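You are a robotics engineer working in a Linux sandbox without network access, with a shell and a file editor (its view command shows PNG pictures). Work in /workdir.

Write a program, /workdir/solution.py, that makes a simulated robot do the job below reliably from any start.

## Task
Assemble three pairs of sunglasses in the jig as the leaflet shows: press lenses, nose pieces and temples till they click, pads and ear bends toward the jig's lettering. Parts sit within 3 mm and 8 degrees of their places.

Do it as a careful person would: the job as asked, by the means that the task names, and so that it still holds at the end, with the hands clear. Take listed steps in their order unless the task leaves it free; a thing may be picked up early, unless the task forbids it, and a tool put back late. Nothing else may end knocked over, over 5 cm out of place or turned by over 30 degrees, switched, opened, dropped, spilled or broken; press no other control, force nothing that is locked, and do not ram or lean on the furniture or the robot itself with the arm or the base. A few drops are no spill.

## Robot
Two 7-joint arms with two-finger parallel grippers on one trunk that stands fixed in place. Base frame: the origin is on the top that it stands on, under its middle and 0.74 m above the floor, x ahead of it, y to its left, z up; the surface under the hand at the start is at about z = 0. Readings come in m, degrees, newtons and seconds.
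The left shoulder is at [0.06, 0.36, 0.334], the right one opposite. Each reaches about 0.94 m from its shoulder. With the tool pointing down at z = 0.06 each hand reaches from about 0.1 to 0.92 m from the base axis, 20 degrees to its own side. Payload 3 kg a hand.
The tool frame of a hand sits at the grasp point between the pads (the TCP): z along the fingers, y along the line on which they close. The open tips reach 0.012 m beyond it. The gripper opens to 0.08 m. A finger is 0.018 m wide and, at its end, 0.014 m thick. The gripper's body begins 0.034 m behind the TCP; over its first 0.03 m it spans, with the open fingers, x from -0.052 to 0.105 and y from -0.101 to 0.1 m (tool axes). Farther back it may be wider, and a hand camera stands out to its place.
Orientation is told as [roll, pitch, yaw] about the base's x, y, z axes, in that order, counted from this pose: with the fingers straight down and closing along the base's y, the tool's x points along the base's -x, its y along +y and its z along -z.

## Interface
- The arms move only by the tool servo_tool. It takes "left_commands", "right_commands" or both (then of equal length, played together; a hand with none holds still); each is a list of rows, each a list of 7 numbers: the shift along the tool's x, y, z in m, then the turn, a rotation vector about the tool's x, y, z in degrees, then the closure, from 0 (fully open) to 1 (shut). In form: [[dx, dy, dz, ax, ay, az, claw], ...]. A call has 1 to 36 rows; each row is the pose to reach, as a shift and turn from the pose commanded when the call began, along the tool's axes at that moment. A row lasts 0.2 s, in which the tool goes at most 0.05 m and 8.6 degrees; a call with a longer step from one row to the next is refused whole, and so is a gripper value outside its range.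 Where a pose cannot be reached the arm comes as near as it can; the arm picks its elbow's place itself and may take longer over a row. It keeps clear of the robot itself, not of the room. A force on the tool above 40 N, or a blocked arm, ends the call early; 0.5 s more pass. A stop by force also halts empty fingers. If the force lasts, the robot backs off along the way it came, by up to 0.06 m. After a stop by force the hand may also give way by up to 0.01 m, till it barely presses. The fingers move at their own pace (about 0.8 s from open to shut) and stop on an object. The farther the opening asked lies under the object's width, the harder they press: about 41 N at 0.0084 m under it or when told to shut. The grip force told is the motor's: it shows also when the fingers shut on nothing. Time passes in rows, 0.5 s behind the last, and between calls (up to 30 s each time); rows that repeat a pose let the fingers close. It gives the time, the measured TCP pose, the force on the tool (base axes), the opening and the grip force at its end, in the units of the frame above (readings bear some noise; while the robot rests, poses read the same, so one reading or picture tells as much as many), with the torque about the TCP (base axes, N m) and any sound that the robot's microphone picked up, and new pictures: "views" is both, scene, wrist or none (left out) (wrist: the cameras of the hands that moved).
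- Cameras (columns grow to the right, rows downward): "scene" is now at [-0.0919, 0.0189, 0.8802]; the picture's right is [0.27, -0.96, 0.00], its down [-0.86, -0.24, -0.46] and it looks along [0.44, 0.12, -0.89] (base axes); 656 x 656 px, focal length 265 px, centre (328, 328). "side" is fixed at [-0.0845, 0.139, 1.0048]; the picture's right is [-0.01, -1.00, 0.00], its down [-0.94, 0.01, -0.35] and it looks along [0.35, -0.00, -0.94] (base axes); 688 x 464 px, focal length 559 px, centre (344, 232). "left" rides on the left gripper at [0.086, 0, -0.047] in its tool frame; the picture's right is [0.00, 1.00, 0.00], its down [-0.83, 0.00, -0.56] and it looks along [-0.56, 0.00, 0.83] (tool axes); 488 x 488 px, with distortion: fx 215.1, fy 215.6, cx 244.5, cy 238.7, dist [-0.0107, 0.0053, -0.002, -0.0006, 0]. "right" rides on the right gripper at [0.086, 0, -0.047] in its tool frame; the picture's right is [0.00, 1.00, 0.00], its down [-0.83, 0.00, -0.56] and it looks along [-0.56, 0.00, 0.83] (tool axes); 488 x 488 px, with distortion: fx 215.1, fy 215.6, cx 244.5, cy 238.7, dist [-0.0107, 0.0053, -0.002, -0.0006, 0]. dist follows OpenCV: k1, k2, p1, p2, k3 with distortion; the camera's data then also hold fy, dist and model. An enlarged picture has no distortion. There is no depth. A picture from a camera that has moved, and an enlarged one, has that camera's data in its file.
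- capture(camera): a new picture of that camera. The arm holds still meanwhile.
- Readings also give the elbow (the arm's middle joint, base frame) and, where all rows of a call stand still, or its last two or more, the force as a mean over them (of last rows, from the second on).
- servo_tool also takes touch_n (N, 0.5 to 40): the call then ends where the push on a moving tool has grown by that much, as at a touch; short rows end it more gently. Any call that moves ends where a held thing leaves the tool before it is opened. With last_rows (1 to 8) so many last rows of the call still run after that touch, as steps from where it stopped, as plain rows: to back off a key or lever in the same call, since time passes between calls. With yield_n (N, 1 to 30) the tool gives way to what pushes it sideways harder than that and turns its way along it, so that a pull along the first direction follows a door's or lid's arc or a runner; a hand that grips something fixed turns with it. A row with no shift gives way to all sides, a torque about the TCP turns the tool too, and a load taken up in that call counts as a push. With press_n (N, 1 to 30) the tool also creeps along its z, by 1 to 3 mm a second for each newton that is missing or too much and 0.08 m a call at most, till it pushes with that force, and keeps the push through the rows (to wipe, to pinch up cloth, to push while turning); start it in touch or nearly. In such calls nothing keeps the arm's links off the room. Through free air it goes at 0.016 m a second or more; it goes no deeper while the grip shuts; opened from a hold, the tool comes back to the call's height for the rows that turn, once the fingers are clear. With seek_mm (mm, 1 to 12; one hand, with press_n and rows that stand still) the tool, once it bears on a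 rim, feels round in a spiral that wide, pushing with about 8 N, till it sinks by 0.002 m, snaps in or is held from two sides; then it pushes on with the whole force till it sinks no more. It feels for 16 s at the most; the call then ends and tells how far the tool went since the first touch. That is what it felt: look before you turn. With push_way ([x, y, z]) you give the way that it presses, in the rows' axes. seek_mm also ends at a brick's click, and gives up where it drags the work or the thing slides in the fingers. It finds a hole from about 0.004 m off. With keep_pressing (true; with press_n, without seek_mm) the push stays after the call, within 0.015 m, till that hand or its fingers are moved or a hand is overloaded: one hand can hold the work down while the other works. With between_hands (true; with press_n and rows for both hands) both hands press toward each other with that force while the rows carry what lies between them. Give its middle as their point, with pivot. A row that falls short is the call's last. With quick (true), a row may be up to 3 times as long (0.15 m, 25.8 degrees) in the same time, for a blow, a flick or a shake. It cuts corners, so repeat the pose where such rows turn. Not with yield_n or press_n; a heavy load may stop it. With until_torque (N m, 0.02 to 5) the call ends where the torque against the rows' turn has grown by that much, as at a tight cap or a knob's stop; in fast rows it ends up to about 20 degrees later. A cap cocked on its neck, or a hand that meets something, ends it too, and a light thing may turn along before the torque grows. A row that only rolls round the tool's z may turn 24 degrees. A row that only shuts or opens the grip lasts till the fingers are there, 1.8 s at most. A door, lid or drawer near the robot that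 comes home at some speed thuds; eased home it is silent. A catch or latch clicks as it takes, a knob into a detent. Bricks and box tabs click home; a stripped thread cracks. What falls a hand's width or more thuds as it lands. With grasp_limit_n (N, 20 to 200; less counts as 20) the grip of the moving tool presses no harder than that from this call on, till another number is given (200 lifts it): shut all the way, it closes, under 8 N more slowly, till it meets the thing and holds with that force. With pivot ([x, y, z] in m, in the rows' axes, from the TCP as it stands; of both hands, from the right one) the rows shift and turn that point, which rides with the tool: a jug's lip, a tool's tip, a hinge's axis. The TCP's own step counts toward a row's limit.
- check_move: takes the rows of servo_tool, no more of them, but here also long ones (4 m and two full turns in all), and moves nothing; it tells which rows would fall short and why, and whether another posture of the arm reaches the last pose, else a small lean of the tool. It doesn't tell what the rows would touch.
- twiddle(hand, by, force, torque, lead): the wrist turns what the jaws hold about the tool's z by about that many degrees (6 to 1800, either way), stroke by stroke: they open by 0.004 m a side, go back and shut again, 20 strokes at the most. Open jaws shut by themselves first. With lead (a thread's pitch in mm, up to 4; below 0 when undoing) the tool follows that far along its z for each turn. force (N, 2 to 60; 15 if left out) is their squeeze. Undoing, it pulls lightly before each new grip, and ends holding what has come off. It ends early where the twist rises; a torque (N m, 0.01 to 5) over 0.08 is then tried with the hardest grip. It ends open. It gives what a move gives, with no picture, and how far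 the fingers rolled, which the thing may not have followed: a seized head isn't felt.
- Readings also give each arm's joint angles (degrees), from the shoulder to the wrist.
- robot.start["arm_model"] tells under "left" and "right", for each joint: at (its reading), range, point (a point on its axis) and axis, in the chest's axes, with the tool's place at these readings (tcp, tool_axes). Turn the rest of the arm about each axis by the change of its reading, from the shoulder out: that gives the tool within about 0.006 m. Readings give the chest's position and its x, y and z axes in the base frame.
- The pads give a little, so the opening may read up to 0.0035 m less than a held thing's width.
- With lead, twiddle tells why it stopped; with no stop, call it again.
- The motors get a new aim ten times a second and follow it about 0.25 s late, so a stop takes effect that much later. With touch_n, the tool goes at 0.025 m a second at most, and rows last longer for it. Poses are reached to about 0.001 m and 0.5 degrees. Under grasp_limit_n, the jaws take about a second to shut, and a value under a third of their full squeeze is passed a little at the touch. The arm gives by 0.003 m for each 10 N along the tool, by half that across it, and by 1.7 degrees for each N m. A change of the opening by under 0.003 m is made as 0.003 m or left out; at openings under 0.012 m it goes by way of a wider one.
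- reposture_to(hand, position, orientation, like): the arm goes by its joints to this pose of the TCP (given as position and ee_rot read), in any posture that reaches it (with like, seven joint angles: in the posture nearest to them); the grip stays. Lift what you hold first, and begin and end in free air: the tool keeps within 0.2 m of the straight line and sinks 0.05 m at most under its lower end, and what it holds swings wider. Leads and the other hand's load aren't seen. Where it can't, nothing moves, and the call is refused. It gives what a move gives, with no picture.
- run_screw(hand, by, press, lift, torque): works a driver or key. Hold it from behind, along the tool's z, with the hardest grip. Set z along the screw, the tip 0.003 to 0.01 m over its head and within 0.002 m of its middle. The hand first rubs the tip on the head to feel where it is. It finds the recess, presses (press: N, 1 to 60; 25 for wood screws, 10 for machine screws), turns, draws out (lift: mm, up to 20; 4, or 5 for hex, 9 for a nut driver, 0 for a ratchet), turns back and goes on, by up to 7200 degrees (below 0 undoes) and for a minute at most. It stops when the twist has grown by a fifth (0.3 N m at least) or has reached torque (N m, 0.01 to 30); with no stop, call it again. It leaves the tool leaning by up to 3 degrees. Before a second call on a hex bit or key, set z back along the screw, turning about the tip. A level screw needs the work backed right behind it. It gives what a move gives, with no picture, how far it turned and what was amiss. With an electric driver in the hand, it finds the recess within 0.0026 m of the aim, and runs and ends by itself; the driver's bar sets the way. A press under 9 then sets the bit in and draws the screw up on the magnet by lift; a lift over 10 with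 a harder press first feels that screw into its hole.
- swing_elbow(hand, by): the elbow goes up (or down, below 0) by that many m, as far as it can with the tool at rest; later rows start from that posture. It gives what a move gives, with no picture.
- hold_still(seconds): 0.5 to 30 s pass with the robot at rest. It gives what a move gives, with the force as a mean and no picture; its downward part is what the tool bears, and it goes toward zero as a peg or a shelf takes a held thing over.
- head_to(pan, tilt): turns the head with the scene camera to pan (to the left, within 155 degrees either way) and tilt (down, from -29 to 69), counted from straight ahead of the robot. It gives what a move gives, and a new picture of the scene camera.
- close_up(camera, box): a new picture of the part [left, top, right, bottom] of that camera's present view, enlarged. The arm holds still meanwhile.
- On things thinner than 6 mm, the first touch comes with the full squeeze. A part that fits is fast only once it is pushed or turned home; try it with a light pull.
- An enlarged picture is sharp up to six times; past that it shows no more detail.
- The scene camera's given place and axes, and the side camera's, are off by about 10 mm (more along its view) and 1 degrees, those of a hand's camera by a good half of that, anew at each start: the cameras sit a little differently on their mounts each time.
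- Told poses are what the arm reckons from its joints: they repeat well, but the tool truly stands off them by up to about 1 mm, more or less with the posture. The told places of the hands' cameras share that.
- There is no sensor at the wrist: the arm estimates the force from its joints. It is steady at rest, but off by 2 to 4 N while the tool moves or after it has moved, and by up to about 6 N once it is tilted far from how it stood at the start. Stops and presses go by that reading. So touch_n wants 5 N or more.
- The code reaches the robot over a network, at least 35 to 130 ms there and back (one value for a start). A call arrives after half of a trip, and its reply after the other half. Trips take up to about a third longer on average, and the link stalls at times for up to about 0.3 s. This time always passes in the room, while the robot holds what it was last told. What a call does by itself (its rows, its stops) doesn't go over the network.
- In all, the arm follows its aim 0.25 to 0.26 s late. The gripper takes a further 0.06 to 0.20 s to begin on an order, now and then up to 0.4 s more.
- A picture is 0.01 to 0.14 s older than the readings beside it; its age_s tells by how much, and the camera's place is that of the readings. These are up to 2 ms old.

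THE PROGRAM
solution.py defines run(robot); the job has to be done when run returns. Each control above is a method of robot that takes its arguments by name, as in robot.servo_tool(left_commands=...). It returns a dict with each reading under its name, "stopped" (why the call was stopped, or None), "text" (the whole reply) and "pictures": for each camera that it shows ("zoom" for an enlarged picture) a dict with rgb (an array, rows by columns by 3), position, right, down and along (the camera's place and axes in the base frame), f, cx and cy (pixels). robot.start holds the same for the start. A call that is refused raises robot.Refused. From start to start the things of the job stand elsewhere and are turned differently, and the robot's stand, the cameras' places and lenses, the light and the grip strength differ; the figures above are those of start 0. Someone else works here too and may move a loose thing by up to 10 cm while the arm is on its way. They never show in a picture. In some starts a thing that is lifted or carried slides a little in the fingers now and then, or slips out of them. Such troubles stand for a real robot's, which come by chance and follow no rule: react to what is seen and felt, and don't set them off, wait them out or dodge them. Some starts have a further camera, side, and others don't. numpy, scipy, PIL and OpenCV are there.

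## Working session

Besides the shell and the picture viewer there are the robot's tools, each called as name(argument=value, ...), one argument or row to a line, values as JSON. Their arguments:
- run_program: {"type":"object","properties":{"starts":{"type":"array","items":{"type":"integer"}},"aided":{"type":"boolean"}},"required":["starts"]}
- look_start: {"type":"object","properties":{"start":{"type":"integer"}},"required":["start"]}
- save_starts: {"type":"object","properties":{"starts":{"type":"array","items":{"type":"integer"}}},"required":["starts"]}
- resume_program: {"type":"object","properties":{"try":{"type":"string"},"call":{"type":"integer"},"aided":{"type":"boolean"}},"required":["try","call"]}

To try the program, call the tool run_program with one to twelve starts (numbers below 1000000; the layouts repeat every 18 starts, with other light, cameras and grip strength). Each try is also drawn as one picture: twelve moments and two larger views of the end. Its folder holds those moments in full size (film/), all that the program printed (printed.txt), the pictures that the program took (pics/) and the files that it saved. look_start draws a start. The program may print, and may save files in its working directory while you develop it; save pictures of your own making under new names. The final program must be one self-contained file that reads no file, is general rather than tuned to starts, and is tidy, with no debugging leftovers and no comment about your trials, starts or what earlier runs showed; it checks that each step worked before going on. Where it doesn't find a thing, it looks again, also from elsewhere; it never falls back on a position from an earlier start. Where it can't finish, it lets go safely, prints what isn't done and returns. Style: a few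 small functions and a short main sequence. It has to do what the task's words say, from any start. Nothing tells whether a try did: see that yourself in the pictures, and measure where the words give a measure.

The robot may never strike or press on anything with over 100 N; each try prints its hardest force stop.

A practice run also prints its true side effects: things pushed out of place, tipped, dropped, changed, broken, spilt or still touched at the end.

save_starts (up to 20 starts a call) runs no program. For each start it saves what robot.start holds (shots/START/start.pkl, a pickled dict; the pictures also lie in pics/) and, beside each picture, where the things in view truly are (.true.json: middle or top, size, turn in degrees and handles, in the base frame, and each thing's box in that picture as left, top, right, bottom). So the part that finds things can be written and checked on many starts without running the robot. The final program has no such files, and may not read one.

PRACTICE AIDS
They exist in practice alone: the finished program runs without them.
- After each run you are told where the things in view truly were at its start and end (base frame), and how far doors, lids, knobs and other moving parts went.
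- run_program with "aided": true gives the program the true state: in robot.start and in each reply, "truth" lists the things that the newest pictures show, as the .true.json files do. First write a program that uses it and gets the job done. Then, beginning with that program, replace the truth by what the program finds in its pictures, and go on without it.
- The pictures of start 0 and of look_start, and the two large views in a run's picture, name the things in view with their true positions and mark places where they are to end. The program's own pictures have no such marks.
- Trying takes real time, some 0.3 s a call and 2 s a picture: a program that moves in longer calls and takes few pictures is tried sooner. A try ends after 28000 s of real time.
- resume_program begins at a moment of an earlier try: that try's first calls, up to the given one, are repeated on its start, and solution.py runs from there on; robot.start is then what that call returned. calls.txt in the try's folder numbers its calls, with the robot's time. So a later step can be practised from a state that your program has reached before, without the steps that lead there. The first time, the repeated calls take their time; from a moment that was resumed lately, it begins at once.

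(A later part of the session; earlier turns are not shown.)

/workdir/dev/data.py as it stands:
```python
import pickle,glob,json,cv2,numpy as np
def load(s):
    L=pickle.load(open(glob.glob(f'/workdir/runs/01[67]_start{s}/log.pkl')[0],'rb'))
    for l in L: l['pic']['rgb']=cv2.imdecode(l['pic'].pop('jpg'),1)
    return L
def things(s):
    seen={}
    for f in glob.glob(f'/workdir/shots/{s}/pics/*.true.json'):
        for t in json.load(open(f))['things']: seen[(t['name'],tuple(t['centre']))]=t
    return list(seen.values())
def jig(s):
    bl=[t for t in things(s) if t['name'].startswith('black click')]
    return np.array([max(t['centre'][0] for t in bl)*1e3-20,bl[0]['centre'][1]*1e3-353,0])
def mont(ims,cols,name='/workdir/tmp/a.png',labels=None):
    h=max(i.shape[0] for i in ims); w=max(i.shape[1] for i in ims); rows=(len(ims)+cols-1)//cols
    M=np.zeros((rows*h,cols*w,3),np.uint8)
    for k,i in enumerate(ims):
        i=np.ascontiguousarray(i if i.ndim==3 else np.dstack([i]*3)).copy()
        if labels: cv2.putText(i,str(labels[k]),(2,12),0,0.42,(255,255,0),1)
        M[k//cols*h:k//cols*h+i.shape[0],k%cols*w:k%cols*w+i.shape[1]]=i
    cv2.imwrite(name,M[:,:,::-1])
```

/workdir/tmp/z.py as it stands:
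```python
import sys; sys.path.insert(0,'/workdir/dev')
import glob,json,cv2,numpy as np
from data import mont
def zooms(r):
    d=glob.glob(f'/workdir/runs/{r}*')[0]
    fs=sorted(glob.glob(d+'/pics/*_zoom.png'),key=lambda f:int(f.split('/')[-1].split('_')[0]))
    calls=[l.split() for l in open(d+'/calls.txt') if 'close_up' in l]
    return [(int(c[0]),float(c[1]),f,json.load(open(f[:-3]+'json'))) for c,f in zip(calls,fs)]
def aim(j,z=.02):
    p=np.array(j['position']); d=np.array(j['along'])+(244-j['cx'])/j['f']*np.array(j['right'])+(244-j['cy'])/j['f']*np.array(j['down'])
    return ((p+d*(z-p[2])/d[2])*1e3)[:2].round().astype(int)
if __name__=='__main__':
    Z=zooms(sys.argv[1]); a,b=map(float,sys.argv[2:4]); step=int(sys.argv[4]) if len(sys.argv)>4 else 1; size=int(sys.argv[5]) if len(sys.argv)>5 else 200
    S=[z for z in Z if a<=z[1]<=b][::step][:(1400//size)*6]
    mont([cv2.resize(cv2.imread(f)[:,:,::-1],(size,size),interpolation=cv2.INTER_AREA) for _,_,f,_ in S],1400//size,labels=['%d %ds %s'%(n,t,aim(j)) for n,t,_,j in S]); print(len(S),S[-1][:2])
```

run_program(
  starts=[151,152,153,154,155,156,157,158,159,160],
)

```text
start 151: the program ran to its end; ended at 1500 s after 874 calls; force stops 1, the hardest at 40 N; side effects: none; picture: runs/054_start151/film.png
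truly, at the start (base frame, m): black sunglass front middle [0.193, 0.278, 0.006], turned 71.0 degrees; red sunglass front middle [0.348, 0.229, 0.024], turned 162.0 degrees; cream sunglass front middle [0.326, 0.001, 0.019], turned -19.0 degrees; square green lens middle [0.293, -0.14, 0.024], turned -90.0 degrees; black click-in temple middle [0.385, 0.373, 0.078], turned 180.0 degrees; square green lens middle [0.296, -0.205, 0.024], turned -90.0 degrees; black click-in temple middle [0.345, 0.373, 0.078], turned 180.0 degrees; nose piece middle [0.254, -0.345, 0.005], turned 109.0 degrees; round brown lens middle [0.437, -0.14, 0.024], turned -90.0 degrees; red click-in temple middle [0.305, 0.373, 0.078], turned 180.0 degrees; round brown lens middle [0.437, -0.212, 0.024], turned -90.0 degrees; red click-in temple middle [0.265, 0.373, 0.078], turned 180.0 degrees; nose piece middle [0.143, -0.162, 0.005], turned 134.0 degrees; oval blue lens middle [0.365, -0.14, 0.024], turned -90.0 degrees; cream click-in temple middle [0.465, 0.373, 0.078], turned 180.0 degrees; oval blue lens middle [0.369, -0.221, 0.024], turned -83.0 degrees
truly, at the end (base frame, m): black sunglass front middle [0.437, 0.02, 0.019], turned -90.0 degrees; red sunglass front middle [0.365, 0.02, 0.019], turned -90.0 degrees; cream sunglass front middle [0.293, 0.02, 0.019], turned -90.0 degrees; square green lens middle [0.437, 0.053, 0.016], turned -90.0 degrees; black click-in temple middle [0.431, 0.087, 0.091], turned -91.0 degrees; square green lens middle [0.437, -0.013, 0.016], turned -90.0 degrees; black click-in temple middle [0.43, -0.046, 0.091], turned -91.0 degrees; nose piece middle [0.295, 0.02, 0.024], turned -90.0 degrees; round brown lens middle [0.365, -0.013,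 0.016], turned -169.0 degrees; red click-in temple middle [0.359, 0.087, 0.091], turned -91.0 degrees; round brown lens middle [0.365, 0.053, 0.016], turned -90.0 degrees; red click-in temple middle [0.358, -0.046, 0.091], turned -90.0 degrees; nose piece middle [0.44, 0.02, 0.024], turned -91.0 degrees; oval blue lens middle [0.293, -0.013, 0.016], turned -91.0 degrees; cream click-in temple middle [0.286, 0.087, 0.091], turned -90.0 degrees; oval blue lens middle [0.293, 0.053, 0.016], turned -90.0 degrees
Trying again: a black front does not go down.
All parts are on their seats.

start 152: the program ran to its end; ended at 4041 s after 2467 calls; force stops 3, the hardest at 40 N; side effects: none; picture: runs/054_start152/film.png
truly, at the start (base frame, m): black sunglass front middle [0.461, 0.12, 0.021], turned -121.0 degrees; red sunglass front middle [0.18, -0.2, 0.006], turned -82.0 degrees; cream sunglass front middle [0.374, -0.034, 0.023], turned -11.0 degrees; square green lens middle [0.293, -0.24, 0.024], turned -90.0 degrees; black click-in temple middle [0.385, 0.273, 0.078], turned 180.0 degrees; square green lens middle [0.293, -0.311, 0.024], turned -96.0 degrees; black click-in temple middle [0.345, 0.273, 0.078], turned 180.0 degrees; nose piece middle [0.499, -0.211, 0.005], turned -159.0 degrees; round brown lens middle [0.437, -0.24, 0.024], turned -90.0 degrees; red click-in temple middle [0.305, 0.273, 0.078], turned 180.0 degrees; round brown lens middle [0.432, -0.312, 0.024], turned -89.0 degrees; red click-in temple middle [0.265, 0.273, 0.078], turned 180.0 degrees; nose piece middle [0.432, -0.102, 0.018], turned -170.0 degrees; oval blue lens middle [0.365, -0.24, 0.024], turned -90.0 degrees; cream click-in temple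 middle [0.465, 0.273, 0.078], turned 180.0 degrees; oval blue lens middle [0.362, -0.357, 0.013], turned -96.0 degrees
truly, at the end (base frame, m): black sunglass front middle [0.437, -0.08, 0.019], turned -90.0 degrees; red sunglass front middle [0.365, -0.08, 0.019], turned -90.0 degrees; cream sunglass front middle [0.293, -0.08, 0.019], turned -90.0 degrees; square green lens middle [0.437, -0.047, 0.016], turned -90.0 degrees; black click-in temple middle [0.385, 0.273, 0.078], turned 180.0 degrees; square green lens middle [0.2, -0.061, 0.002], turned 90.0 degrees; black click-in temple middle [0.345, 0.273, 0.078], turned 180.0 degrees; nose piece middle [0.499, -0.211, 0.005], turned -159.0 degrees; round brown lens middle [0.365, -0.113, 0.016], turned -82.0 degrees; red click-in temple middle [0.305, 0.273, 0.078], turned 180.0 degrees; round brown lens middle [0.365, -0.047, 0.016], turned -108.0 degrees; red click-in temple middle [0.265, 0.273, 0.078], turned 180.0 degrees; nose piece middle [0.441, -0.113, 0.018], turned -177.0 degrees; oval blue lens middle [0.293, -0.113, 0.016], turned -90.0 degrees; cream click-in temple middle [0.465, 0.273, 0.078], turned 180.0 degrees; oval blue lens middle [0.293, -0.047, 0.016], turned -92.0 degrees
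Trying again: a black front does not go down.
Trying again: a black front has turned in the fingers.
Trying again: a black front does not go down.
Trying again: a black front does not go down.
Trying again: a black front does not go down.
Trying again: a black front does not go down.
Trying again: a black front does not go down.
Trying again: a black front slipped out of the fingers.
Trying again: a green lens does not go down.
Trying again: a green lens slipped out of the fingers.
Trying again: a green lens does not go down.
Trying again: a green lens does not go down.
Trying again: a green lens does not go down.
Trying again: a green lens slipped out of the fingers.
Trying again: a green lens does not go down.
Trying again: a green lens does not go down.
Trying again: a green lens does not go down.
Trying again: a green lens does not go down.
Trying again: a green lens does not go down.
Trying again: a green lens does not go down.
Trying again: a green lens does not go down.
Trying again: a green lens does not go down.
Trying again: a green lens does not go down.
Trying again: a green lens does not go down.
Trying again: a green lens does not go down.
Trying again: a green lens does not go down.
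Trying again: a green lens does not go down.
Trying again: a green lens does not go down.
Trying again: a green lens does not go down.
Trying again: a green lens does not go down.
Trying again: a green lens does not go down.
Trying again: a green lens does not go down.
Trying again: a green lens does not go down.
Trying again: a green lens does not go down.
Trying again: a green lens does not go down.
Trying again: a green lens does not go down.
Trying again: a green lens does not go down.
Trying again: a green lens does not go down.
Stopped: gave up on a green lens.
Not done: green lens of the black pair, nose piece of the cream pair, nose piece of the red pair, nose piece of the black pair, cream temple of the cream pair, cream temple of the cream pair, red temple of the red pair, red temple of the red pair, black temple of the black pair, black temple of the black pair

start 153: the program ran to its end; ended at 2256 s after 1256 calls; force stops 1, the hardest at 40 N; side effects: none; picture: runs/054_start153/film.png
truly, at the start (base frame, m): black sunglass front middle [0.146, -0.106, 0.006], turned 58.0 degrees; red sunglass front middle [0.199, 0.149, 0.015], turned -113.0 degrees; cream sunglass front middle [0.342, 0.013, 0.022], turned 123.0 degrees; square green lens middle [0.249, -0.237, 0.024], turned -88.0 degrees; black click-in temple middle [0.335, 0.273, 0.078], turned 180.0 degrees; square green lens middle [0.241, -0.329, 0.02], turned -89.0 degrees; black click-in temple middle [0.295, 0.273, 0.078], turned 180.0 degrees; nose piece middle [0.265, -0.171, 0.013], turned 45.0 degrees; round brown lens middle [0.378, -0.246, 0.024], turned -98.0 degrees; red click-in temple middle [0.255, 0.273, 0.078], turned 180.0 degrees; round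 brown lens middle [0.387, -0.312, 0.024], turned -90.0 degrees; red click-in temple middle [0.215, 0.273, 0.078], turned 180.0 degrees; nose piece middle [0.438, -0.214, 0.005], turned 70.0 degrees; oval blue lens middle [0.311, -0.247, 0.024], turned -90.0 degrees; cream click-in temple middle [0.415, 0.273, 0.078], turned 180.0 degrees; oval blue lens middle [0.312, -0.321, 0.024], turned -87.0 degrees
truly, at the end (base frame, m): black sunglass front middle [0.387, -0.08, 0.019], turned -90.0 degrees; red sunglass front middle [0.315, -0.08, 0.019], turned -90.0 degrees; cream sunglass front middle [0.243, -0.08, 0.019], turned -90.0 degrees; square green lens middle [0.387, -0.113, 0.016], turned -90.0 degrees; black click-in temple middle [0.381, -0.013, 0.091], turned -90.0 degrees; square green lens middle [0.387, -0.047, 0.016], turned -90.0 degrees; black click-in temple middle [0.381, -0.146, 0.091], turned -91.0 degrees; nose piece middle [0.246, -0.08, 0.024], turned -90.0 degrees; round brown lens middle [0.315, -0.047, 0.016], turned -115.0 degrees; red click-in temple middle [0.309, -0.014, 0.091], turned -90.0 degrees; round brown lens middle [0.315, -0.113, 0.016], turned -110.0 degrees; red click-in temple middle [0.308, -0.147, 0.091], turned -90.0 degrees; nose piece middle [0.39, -0.08, 0.024], turned -90.0 degrees; oval blue lens middle [0.243, -0.047, 0.016], turned -90.0 degrees; cream click-in temple middle [0.237, -0.013, 0.091], turned -90.0 degrees; oval blue lens middle [0.243, -0.113, 0.016], turned -89.0 degrees
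Trying again: the left arm found no way.
Trying again: the fingers missed a green lens.
Trying again: the left arm found no way.
Trying again: the left arm found no way.
Trying again: the left arm found no way.
Trying again: the fingers missed a green lens.
Trying again: the fingers missed a green lens.
All parts are on their seats.

start 154: the program ran to its end; ended at 3385 s after 1900 calls; force stops 1, the hardest at 40 N; side effects: none; picture: runs/054_start154/film.png
truly, at the start (base frame, m): black sunglass front middle [0.127, 0.637, 0.006], turned -106.0 degrees; red sunglass front middle [0.256, 0.236, 0.023], turned -39.0 degrees; cream sunglass front middle [0.251, 0.438, 0.024], turned -99.0 degrees; square green lens middle [0.247, 0.119, 0.024], turned -91.0 degrees; black click-in temple middle [0.335, 0.623, 0.078], turned -180.0 degrees; square green lens middle [0.243, 0.038, 0.024], turned -90.0 degrees; black click-in temple middle [0.295, 0.623, 0.078], turned -180.0 degrees; nose piece middle [0.326, -0.107, 0.005], turned 104.0 degrees; round brown lens middle [0.387, 0.11, 0.024], turned -90.0 degrees; red click-in temple middle [0.255, 0.623, 0.078], turned -180.0 degrees; round brown lens middle [0.387, 0.044, 0.024], turned -92.0 degrees; red click-in temple middle [0.215, 0.623, 0.078], turned -180.0 degrees; nose piece middle [0.393, 0.245, 0.018], turned -150.0 degrees; oval blue lens middle [0.315, 0.11, 0.024], turned -90.0 degrees; cream click-in temple middle [0.415, 0.623, 0.078], turned -180.0 degrees; oval blue lens middle [0.315, 0.038, 0.024], turned -90.0 degrees
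truly, at the end (base frame, m): black sunglass front middle [0.387, 0.27, 0.019], turned -90.0 degrees; red sunglass front middle [0.607, 0.39, 0.006], turned -69.0 degrees; cream sunglass front middle [0.243, 0.27, 0.019], turned -90.0 degrees; square green lens middle [0.387, 0.303, 0.016], turned -92.0 degrees; black click-in temple middle [0.335, 0.623, 0.078], turned -180.0 degrees; square green lens middle [0.387, 0.237, 0.016], turned -90.0 degrees; black click-in temple middle [0.295, 0.623, 0.078], turned -180.0 degrees; nose piece middle [0.389, 0.27, 0.024], turned -91.0 degrees; round brown lens middle [0.595, 0.421, 0.003], turned -152.0 degrees; red click-in temple middle [0.255, 0.623, 0.078], turned -180.0 degrees; round brown lens middle [0.619, 0.359, 0.003], turned -88.0 degrees; red click-in temple middle [0.215, 0.623, 0.078], turned -180.0 degrees; nose piece middle [0.61, 0.391, 0.011], turned -68.0 degrees; oval blue lens middle [0.243, 0.303, 0.016], turned -90.0 degrees; cream click-in temple middle [0.415, 0.623, 0.078], turned -180.0 degrees; oval blue lens middle [0.243, 0.237, 0.016], turned -90.0 degrees
Trying again: a blue lens does not go down.
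Trying again: a blue lens slipped out of the fingers.
Trying again: the fingers missed a blue lens.
Trying again: a blue lens slipped out of the fingers.
Trying again: a blue lens slipped out of the fingers.
Trying again: the right arm found no way.
Trying again: the right arm found no way.
Trying again: a nose piece slipped out of the fingers.
Trying again: a nose piece cannot be moved from where it lies.
Trying again: a nose piece slipped out of the fingers.
Trying again: a red front has left its nest.
Trying again: a red front is no longer where it was.
Trying again: the left arm was stopped on its way.
Trying again: the left arm was stopped on its way.
Trying again: a red front was not found.
Trying again: a red front was not found.
Trying again: a red front was not found.
Stopped: gave up on a red front.
Not done: red front of the red pair, nose piece of the cream pair, cream temple of the cream pair, cream temple of the cream pair, red temple of the red pair, red temple of the red pair, black temple of the black pair, black temple of the black pair

start 155: the program ran to its end; ended at 1815 s after 1018 calls; force stops 1, the hardest at 40 N; side effects: none; picture: runs/054_start155/film.png
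truly, at the start (base frame, m): black sunglass front middle [0.431, 0.078, 0.012], turned -180.0 degrees; red sunglass front middle [0.215, 0.016, 0.013], turned -163.0 degrees; cream sunglass front middle [0.245, 0.176, 0.011], turned 67.0 degrees; square green lens middle [0.293, -0.19, 0.024], turned -90.0 degrees; black click-in temple middle [0.385, 0.323, 0.078], turned -180.0 degrees; square green lens middle [0.299, -0.269, 0.024], turned -85.0 degrees; black click-in temple middle [0.345, 0.323, 0.078], turned -180.0 degrees; nose piece middle [0.404, -0.11, 0.013], turned -73.0 degrees; round brown lens middle [0.428, -0.192, 0.024], turned -90.0 degrees; red click-in temple middle [0.305, 0.323, 0.078], turned -180.0 degrees; round brown lens middle [0.438, -0.268, 0.024], turned -88.0 degrees; red click-in temple middle [0.265, 0.323, 0.078], turned -180.0 degrees; nose piece middle [0.285, -0.425, 0.005], turned 70.0 degrees; oval blue lens middle [0.365, -0.19, 0.024], turned -90.0 degrees; cream click-in temple middle [0.465, 0.323, 0.078], turned -180.0 degrees; oval blue lens middle [0.355, -0.27, 0.022], turned -77.0 degrees
truly, at the end (base frame, m): black sunglass front middle [0.437, -0.03, 0.019], turned -90.0 degrees; red sunglass front middle [0.365, -0.03, 0.019], turned -90.0 degrees; cream sunglass front middle [0.293, -0.03, 0.019], turned -90.0 degrees; square green lens middle [0.437, 0.003, 0.016], turned -90.0 degrees; black click-in temple middle [0.431, 0.037, 0.091], turned -91.0 degrees; square green lens middle [0.437, -0.063, 0.016], turned -90.0 degrees; black click-in temple middle [0.431, -0.096, 0.091], turned -92.0 degrees; nose piece middle [0.368, -0.03, 0.024], turned -89.0 degrees; round brown lens middle [0.365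, -0.063, 0.016], turned -129.0 degrees; red click-in temple middle [0.359, 0.036, 0.091], turned -91.0 degrees; round brown lens middle [0.365, 0.003, 0.016], turned -113.0 degrees; red click-in temple middle [0.359, -0.097, 0.091], turned -91.0 degrees; nose piece middle [0.295, -0.03, 0.024], turned -92.0 degrees; oval blue lens middle [0.293, -0.063, 0.016], turned -88.0 degrees; cream click-in temple middle [0.286, 0.036, 0.091], turned -90.0 degrees; oval blue lens middle [0.293, 0.003, 0.016], turned -90.0 degrees
Trying again: the fingers missed a blue lens.
Trying again: the left arm found no way.
Trying again: the left arm found no way.
All parts are on their seats.

start 156: the program ran to its end; ended at 1870 s after 991 calls; force stops 0; side effects: none; picture: runs/054_start156/film.png
truly, at the start (base frame, m): black sunglass front middle [0.256, 0.053, 0.016], turned 72.0 degrees; red sunglass front middle [0.19, -0.143, 0.006], turned -69.0 degrees; cream sunglass front middle [0.186, 0.246, 0.006], turned -123.0 degrees; square green lens middle [0.293, -0.24, 0.024], turned -90.0 degrees; black click-in temple middle [0.385, 0.273, 0.078], turned -180.0 degrees; square green lens middle [0.295, -0.339, 0.016], turned -93.0 degrees; black click-in temple middle [0.345, 0.273, 0.078], turned -180.0 degrees; nose piece middle [0.446, -0.109, 0.018], turned 148.0 degrees; round brown lens middle [0.436, -0.245, 0.024], turned -89.0 degrees; red click-in temple middle [0.305, 0.273, 0.078], turned -180.0 degrees; round brown lens middle [0.437, -0.312, 0.024], turned -90.0 degrees; red click-in temple middle [0.265, 0.273, 0.078], turned -180.0 degrees; nose piece middle [0.406, -0.422, 0.005], turned 18.0 degrees; oval blue lens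 middle [0.365, -0.24, 0.024], turned -90.0 degrees; cream click-in temple middle [0.465, 0.273, 0.078], turned -180.0 degrees; oval blue lens middle [0.363, -0.313, 0.024], turned -85.0 degrees
truly, at the end (base frame, m): black sunglass front middle [0.437, -0.08, 0.019], turned -90.0 degrees; red sunglass front middle [0.365, -0.08, 0.019], turned -90.0 degrees; cream sunglass front middle [0.293, -0.08, 0.019], turned -90.0 degrees; square green lens middle [0.437, -0.113, 0.016], turned -90.0 degrees; black click-in temple middle [0.431, -0.013, 0.091], turned -90.0 degrees; square green lens middle [0.437, -0.047, 0.016], turned -90.0 degrees; black click-in temple middle [0.43, -0.146, 0.091], turned -91.0 degrees; nose piece middle [0.368, -0.08, 0.024], turned -90.0 degrees; round brown lens middle [0.365, -0.113, 0.016], turned -105.0 degrees; red click-in temple middle [0.359, -0.013, 0.091], turned -91.0 degrees; round brown lens middle [0.365, -0.047, 0.016], turned -112.0 degrees; red click-in temple middle [0.358, -0.146, 0.091], turned -91.0 degrees; nose piece middle [0.295, -0.08, 0.024], turned -90.0 degrees; oval blue lens middle [0.293, -0.047, 0.016], turned -92.0 degrees; cream click-in temple middle [0.286, -0.014, 0.091], turned -90.0 degrees; oval blue lens middle [0.293, -0.113, 0.016], turned -90.0 degrees
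Trying again: the right arm found no way.
Trying again: the right arm found no way.
Trying again: the right arm found no way.
Trying again: a nose piece does not lie on its seat.
All parts are on their seats.

start 157: the program ran to its end; ended at 1678 s after 932 calls; force stops 3, the hardest at 40 N; side effects: none; picture: runs/054_start157/film.png
truly, at the start (base frame, m): black sunglass front middle [0.169, 0.586, 0.006], turned -131.0 degrees; red sunglass front middle [0.203, 0.203, 0.011], turned -25.0 degrees; cream sunglass front middle [0.362, 0.198, 0.023], turned -118.0 degrees; square green lens middle [0.293, 0.06, 0.024], turned -90.0 degrees; black click-in temple middle [0.385, 0.573, 0.078], turned -180.0 degrees; square green lens middle [0.292, -0.039, 0.018], turned -92.0 degrees; black click-in temple middle [0.345, 0.573, 0.078], turned -180.0 degrees; nose piece middle [0.275, 0.166, 0.017], turned -64.0 degrees; round brown lens middle [0.437, 0.06, 0.024], turned -90.0 degrees; red click-in temple middle [0.305, 0.573, 0.078], turned -180.0 degrees; round brown lens middle [0.43, -0.013, 0.024], turned -88.0 degrees; red click-in temple middle [0.265, 0.573, 0.078], turned -180.0 degrees; nose piece middle [0.202, 0.016, 0.005], turned -15.0 degrees; oval blue lens middle [0.368, 0.053, 0.024], turned -86.0 degrees; cream click-in temple middle [0.465, 0.573, 0.078], turned -180.0 degrees; oval blue lens middle [0.366, -0.017, 0.024], turned -82.0 degrees
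truly, at the end (base frame, m): black sunglass front middle [0.437, 0.22, 0.019], turned -90.0 degrees; red sunglass front middle [0.365, 0.22, 0.019], turned -90.0 degrees; cream sunglass front middle [0.293, 0.22, 0.019], turned -90.0 degrees; square green lens middle [0.437, 0.187, 0.016], turned -90.0 degrees; black click-in temple middle [0.431, 0.286, 0.091], turned -90.0 degrees; square green lens middle [0.437, 0.253, 0.016], turned -90.0 degrees; black click-in temple middle [0.431, 0.154, 0.091], turned -90.0 degrees; nose piece middle [0.44, 0.22, 0.024], turned -91.0 degrees; round brown lens middle [0.365, 0.253, 0.016], turned -5.0 degrees; red click-in temple middle [0.359, 0.286, 0.091], turned -90.0 degrees; round brown lens middle [0.365, 0.187, 0.016], turned -126.0 degrees; red click-in temple middle [0.359, 0.153, 0.091], turned -90.0 degrees; nose piece middle [0.296, 0.22, 0.024], turned -91.0 degrees; oval blue lens middle [0.293, 0.187, 0.016], turned -90.0 degrees; cream click-in temple middle [0.287, 0.287, 0.091], turned -90.0 degrees; oval blue lens middle [0.293, 0.253, 0.016], turned 89.0 degrees
Trying again: a nose piece is no longer where it was.
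All parts are on their seats.

start 158: the program ran to its end; ended at 1910 s after 1049 calls; force stops 0; side effects: none; picture: runs/054_start158/film.png
truly, at the start (base frame, m): black sunglass front middle [0.433, -0.018, 0.019], turned 105.0 degrees; red sunglass front middle [0.2, 0.215, 0.009], turned 160.0 degrees; cream sunglass front middle [0.301, 0.077, 0.024], turned 37.0 degrees; square green lens middle [0.296, -0.147, 0.024], turned -93.0 degrees; black click-in temple middle [0.385, 0.373, 0.078], turned -180.0 degrees; square green lens middle [0.295, -0.215, 0.024], turned -96.0 degrees; black click-in temple middle [0.345, 0.373, 0.078], turned -180.0 degrees; nose piece middle [0.309, 0.03, 0.018], turned -163.0 degrees; round brown lens middle [0.437, -0.14, 0.024], turned -90.0 degrees; red click-in temple middle [0.305, 0.373, 0.078], turned -180.0 degrees; round brown lens middle [0.437, -0.212, 0.024], turned -90.0 degrees; red click-in temple middle [0.265, 0.373, 0.078], turned -180.0 degrees; nose piece middle [0.247, -0.335, 0.005], turned 128.0 degrees; oval blue lens middle [0.364, -0.144, 0.024], turned -93.0 degrees; cream click-in temple middle [0.465, 0.373, 0.078], turned -180.0 degrees; oval blue lens middle [0.366, -0.219, 0.024], turned -84.0 degrees
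truly, at the end (base frame, m): black sunglass front middle [0.437, 0.02, 0.019], turned -90.0 degrees; red sunglass front middle [0.365, 0.02, 0.019], turned -90.0 degrees; cream sunglass front middle [0.293, 0.02, 0.019], turned -90.0 degrees; square green lens middle [0.437, -0.013, 0.016], turned -90.0 degrees; black click-in temple middle [0.43, 0.087, 0.091], turned -90.0 degrees; square green lens middle [0.437, 0.053, 0.016], turned -90.0 degrees; black click-in temple middle [0.431, -0.046, 0.091], turned -90.0 degrees; nose piece middle [0.368, 0.02, 0.024], turned -91.0 degrees; round brown lens middle [0.365, -0.013, 0.016], turned -112.0 degrees; red click-in temple middle [0.359, 0.086, 0.091], turned -90.0 degrees; round brown lens middle [0.365, 0.053, 0.016], turned -170.0 degrees; red click-in temple middle [0.359, -0.047, 0.091], turned -90.0 degrees; nose piece middle [0.44, 0.02, 0.024], turned -90.0 degrees; oval blue lens middle [0.293, -0.013, 0.016], turned -91.0 degrees; cream click-in temple middle [0.287, 0.086, 0.091], turned -91.0 degrees; oval blue lens middle [0.293, 0.053, 0.016], turned -90.0 degrees
Trying again: a black front does not go down.
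Trying again: the fingers missed a cream front.
Trying again: the left arm found no way.
Trying again: a nose piece is no longer where it was.
Trying again: the fingers missed a nose piece.
Trying again: a red temple slipped out of the fingers.
All parts are on their seats.

start 159: the program ran to its end; ended at 1541 s after 852 calls; force stops 4, the hardest at 40 N; side effects: none; picture: runs/054_start159/film.png
truly, at the start (base frame, m): black sunglass front middle [0.277, 0.151, 0.019], turned 145.0 degrees; red sunglass front middle [0.369, 0.305, 0.024], turned 117.0 degrees; cream sunglass front middle [0.221, 0.301, 0.006], turned 98.0 degrees; square green lens middle [0.291, -0.036, 0.024], turned -86.0 degrees; black click-in temple middle [0.385, 0.473, 0.078], turned -180.0 degrees; square green lens middle [0.289, -0.145, 0.017], turned -92.0 degrees; black click-in temple middle [0.345, 0.473, 0.078], turned -180.0 degrees; nose piece middle [0.506, 0.026, 0.005], turned 99.0 degrees; round brown lens middle [0.428, -0.045, 0.024], turned -93.0 degrees; red click-in temple middle [0.305, 0.473, 0.078], turned -180.0 degrees; round brown lens middle [0.43, -0.114, 0.024], turned -87.0 degrees; red click-in temple middle [0.265, 0.473, 0.078], turned -180.0 degrees; nose piece middle [0.228, -0.257, 0.005], turned -175.0 degrees; oval blue lens middle [0.369, -0.036, 0.024], turned -92.0 degrees; cream click-in temple middle [0.465, 0.473, 0.078], turned -180.0 degrees; oval blue lens middle [0.366, -0.116, 0.024], turned -92.0 degrees
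truly, at the end (base frame, m): black sunglass front middle [0.437, 0.12, 0.019], turned -90.0 degrees; red sunglass front middle [0.365, 0.12, 0.019], turned -90.0 degrees; cream sunglass front middle [0.293, 0.12, 0.019], turned -90.0 degrees; square green lens middle [0.437, 0.087, 0.016], turned -90.0 degrees; black click-in temple middle [0.431, 0.186, 0.091], turned -90.0 degrees; square green lens middle [0.437, 0.153, 0.016], turned -91.0 degrees; black click-in temple middle [0.43, 0.054, 0.091], turned -91.0 degrees; nose piece middle [0.44, 0.12, 0.024], turned -91.0 degrees; round brown lens middle [0.365, 0.153, 0.016], turned -1.0 degrees; red click-in temple middle [0.358, 0.187, 0.091], turned -90.0 degrees; round brown lens middle [0.365, 0.087, 0.016], turned -144.0 degrees; red click-in temple middle [0.358, 0.054, 0.091], turned -90.0 degrees; nose piece middle [0.296, 0.12, 0.024], turned -91.0 degrees; oval blue lens middle [0.293, 0.153, 0.016], turned -91.0 degrees; cream click-in temple middle [0.287, 0.187, 0.091], turned -90.0 degrees; oval blue lens middle [0.293, 0.087, 0.016], turned -90.0 degrees
Trying again: a nose piece does not lie on its seat.
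All parts are on their seats.

start 160: the program ran to its end; ended at 2205 s after 1195 calls; force stops 1, the hardest at 40 N; side effects: none; picture: runs/054_start160/film.png
truly, at the start (base frame, m): black sunglass front middle [0.332, -0.044, 0.022], turned 141.0 degrees; red sunglass front middle [0.43, 0.212, 0.024], turned -161.0 degrees; cream sunglass front middle [0.476, 0.063, 0.017], turned -53.0 degrees; square green lens middle [0.293, -0.19, 0.024], turned -90.0 degrees; black click-in temple middle [0.385, 0.323, 0.078], turned 180.0 degrees; square green lens middle [0.289, -0.267, 0.024], turned -87.0 degrees; black click-in temple middle [0.345, 0.323, 0.078], turned 180.0 degrees; nose piece middle [0.265, -0.344, 0.011], turned -91.0 degrees; round brown lens middle [0.428, -0.186, 0.024], turned -85.0 degrees; red click-in temple middle [0.305, 0.323, 0.078], turned 180.0 degrees; round brown lens middle [0.437, -0.262, 0.024], turned -90.0 degrees; red click-in temple middle [0.265, 0.323, 0.078], turned 180.0 degrees; nose piece middle [0.569, -0.283, 0.005], turned -135.0 degrees; oval blue lens middle [0.365, -0.19, 0.024], turned -90.0 degrees; cream click-in temple middle [0.465, 0.323, 0.078], turned 180.0 degrees; oval blue lens middle [0.374, -0.253, 0.023], turned -75.0 degrees
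truly, at the end (base frame, m): black sunglass front middle [0.437, -0.03, 0.019], turned -90.0 degrees; red sunglass front middle [0.365, -0.03, 0.019], turned -90.0 degrees; cream sunglass front middle [0.293, -0.03, 0.019], turned -90.0 degrees; square green lens middle [0.437, -0.063, 0.016], turned -90.0 degrees; black click-in temple middle [0.431, 0.037, 0.091], turned -91.0 degrees; square green lens middle [0.437, 0.003, 0.016], turned -90.0 degrees; black click-in temple middle [0.43, -0.096, 0.091], turned -91.0 degrees; nose piece middle [0.296, -0.03, 0.024], turned -90.0 degrees; round brown lens middle [0.365, -0.063, 0.016], turned -165.0 degrees; red click-in temple middle [0.359, 0.037, 0.091], turned -91.0 degrees; round brown lens middle [0.365, 0.003, 0.016], turned -92.0 degrees; red click-in temple middle [0.358, -0.096, 0.091], turned -91.0 degrees; nose piece middle [0.368, -0.03, 0.024], turned -88.0 degrees; oval blue lens middle [0.293, -0.063, 0.016], turned -90.0 degrees; cream click-in temple middle [0.287, 0.037, 0.091], turned -90.0 degrees; oval blue lens middle [0.293, 0.003, 0.016], turned -90.0 degrees
Trying again: a black front slipped out of the fingers.
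Trying again: the fingers missed a blue lens.
Trying again: a blue lens is no longer where it was.
Trying again: a green lens slipped out of the fingers.
Trying again: the fingers missed a nose piece.
Trying again: a nose piece is no longer where it was.
All parts are on their seats.
```

```bash
cd /workdir; for s in 151 152 153 154 155 156 157 158 159 160; do echo $s $(stat -c '%y' runs/054_start$s/printed.txt | cut -c12-19); done; cd tmp; python z.py 054_start152 300 1500 5 170
```

```text
151 06:40:03
152 07:21:10
153 06:50:59
154 07:14:16
155 06:44:43
156 06:49:37
157 06:42:27
158 06:46:53
159 06:39:47
160 06:53:51
32 (850, 1456.8)
```

View /workdir/tmp/a.png

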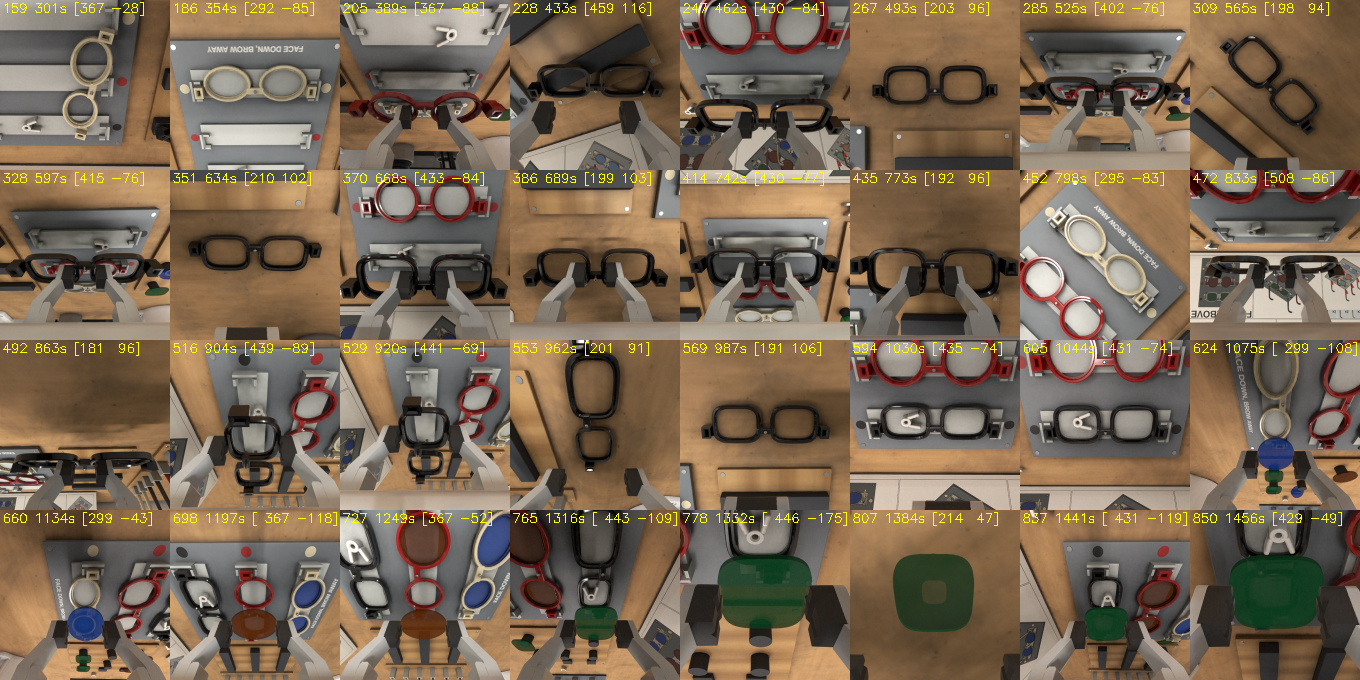

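```bash
cd /workdir/tmp; python z.py 054_start152 95 300 1 200
```

```text
36 (154, 293.5)
```

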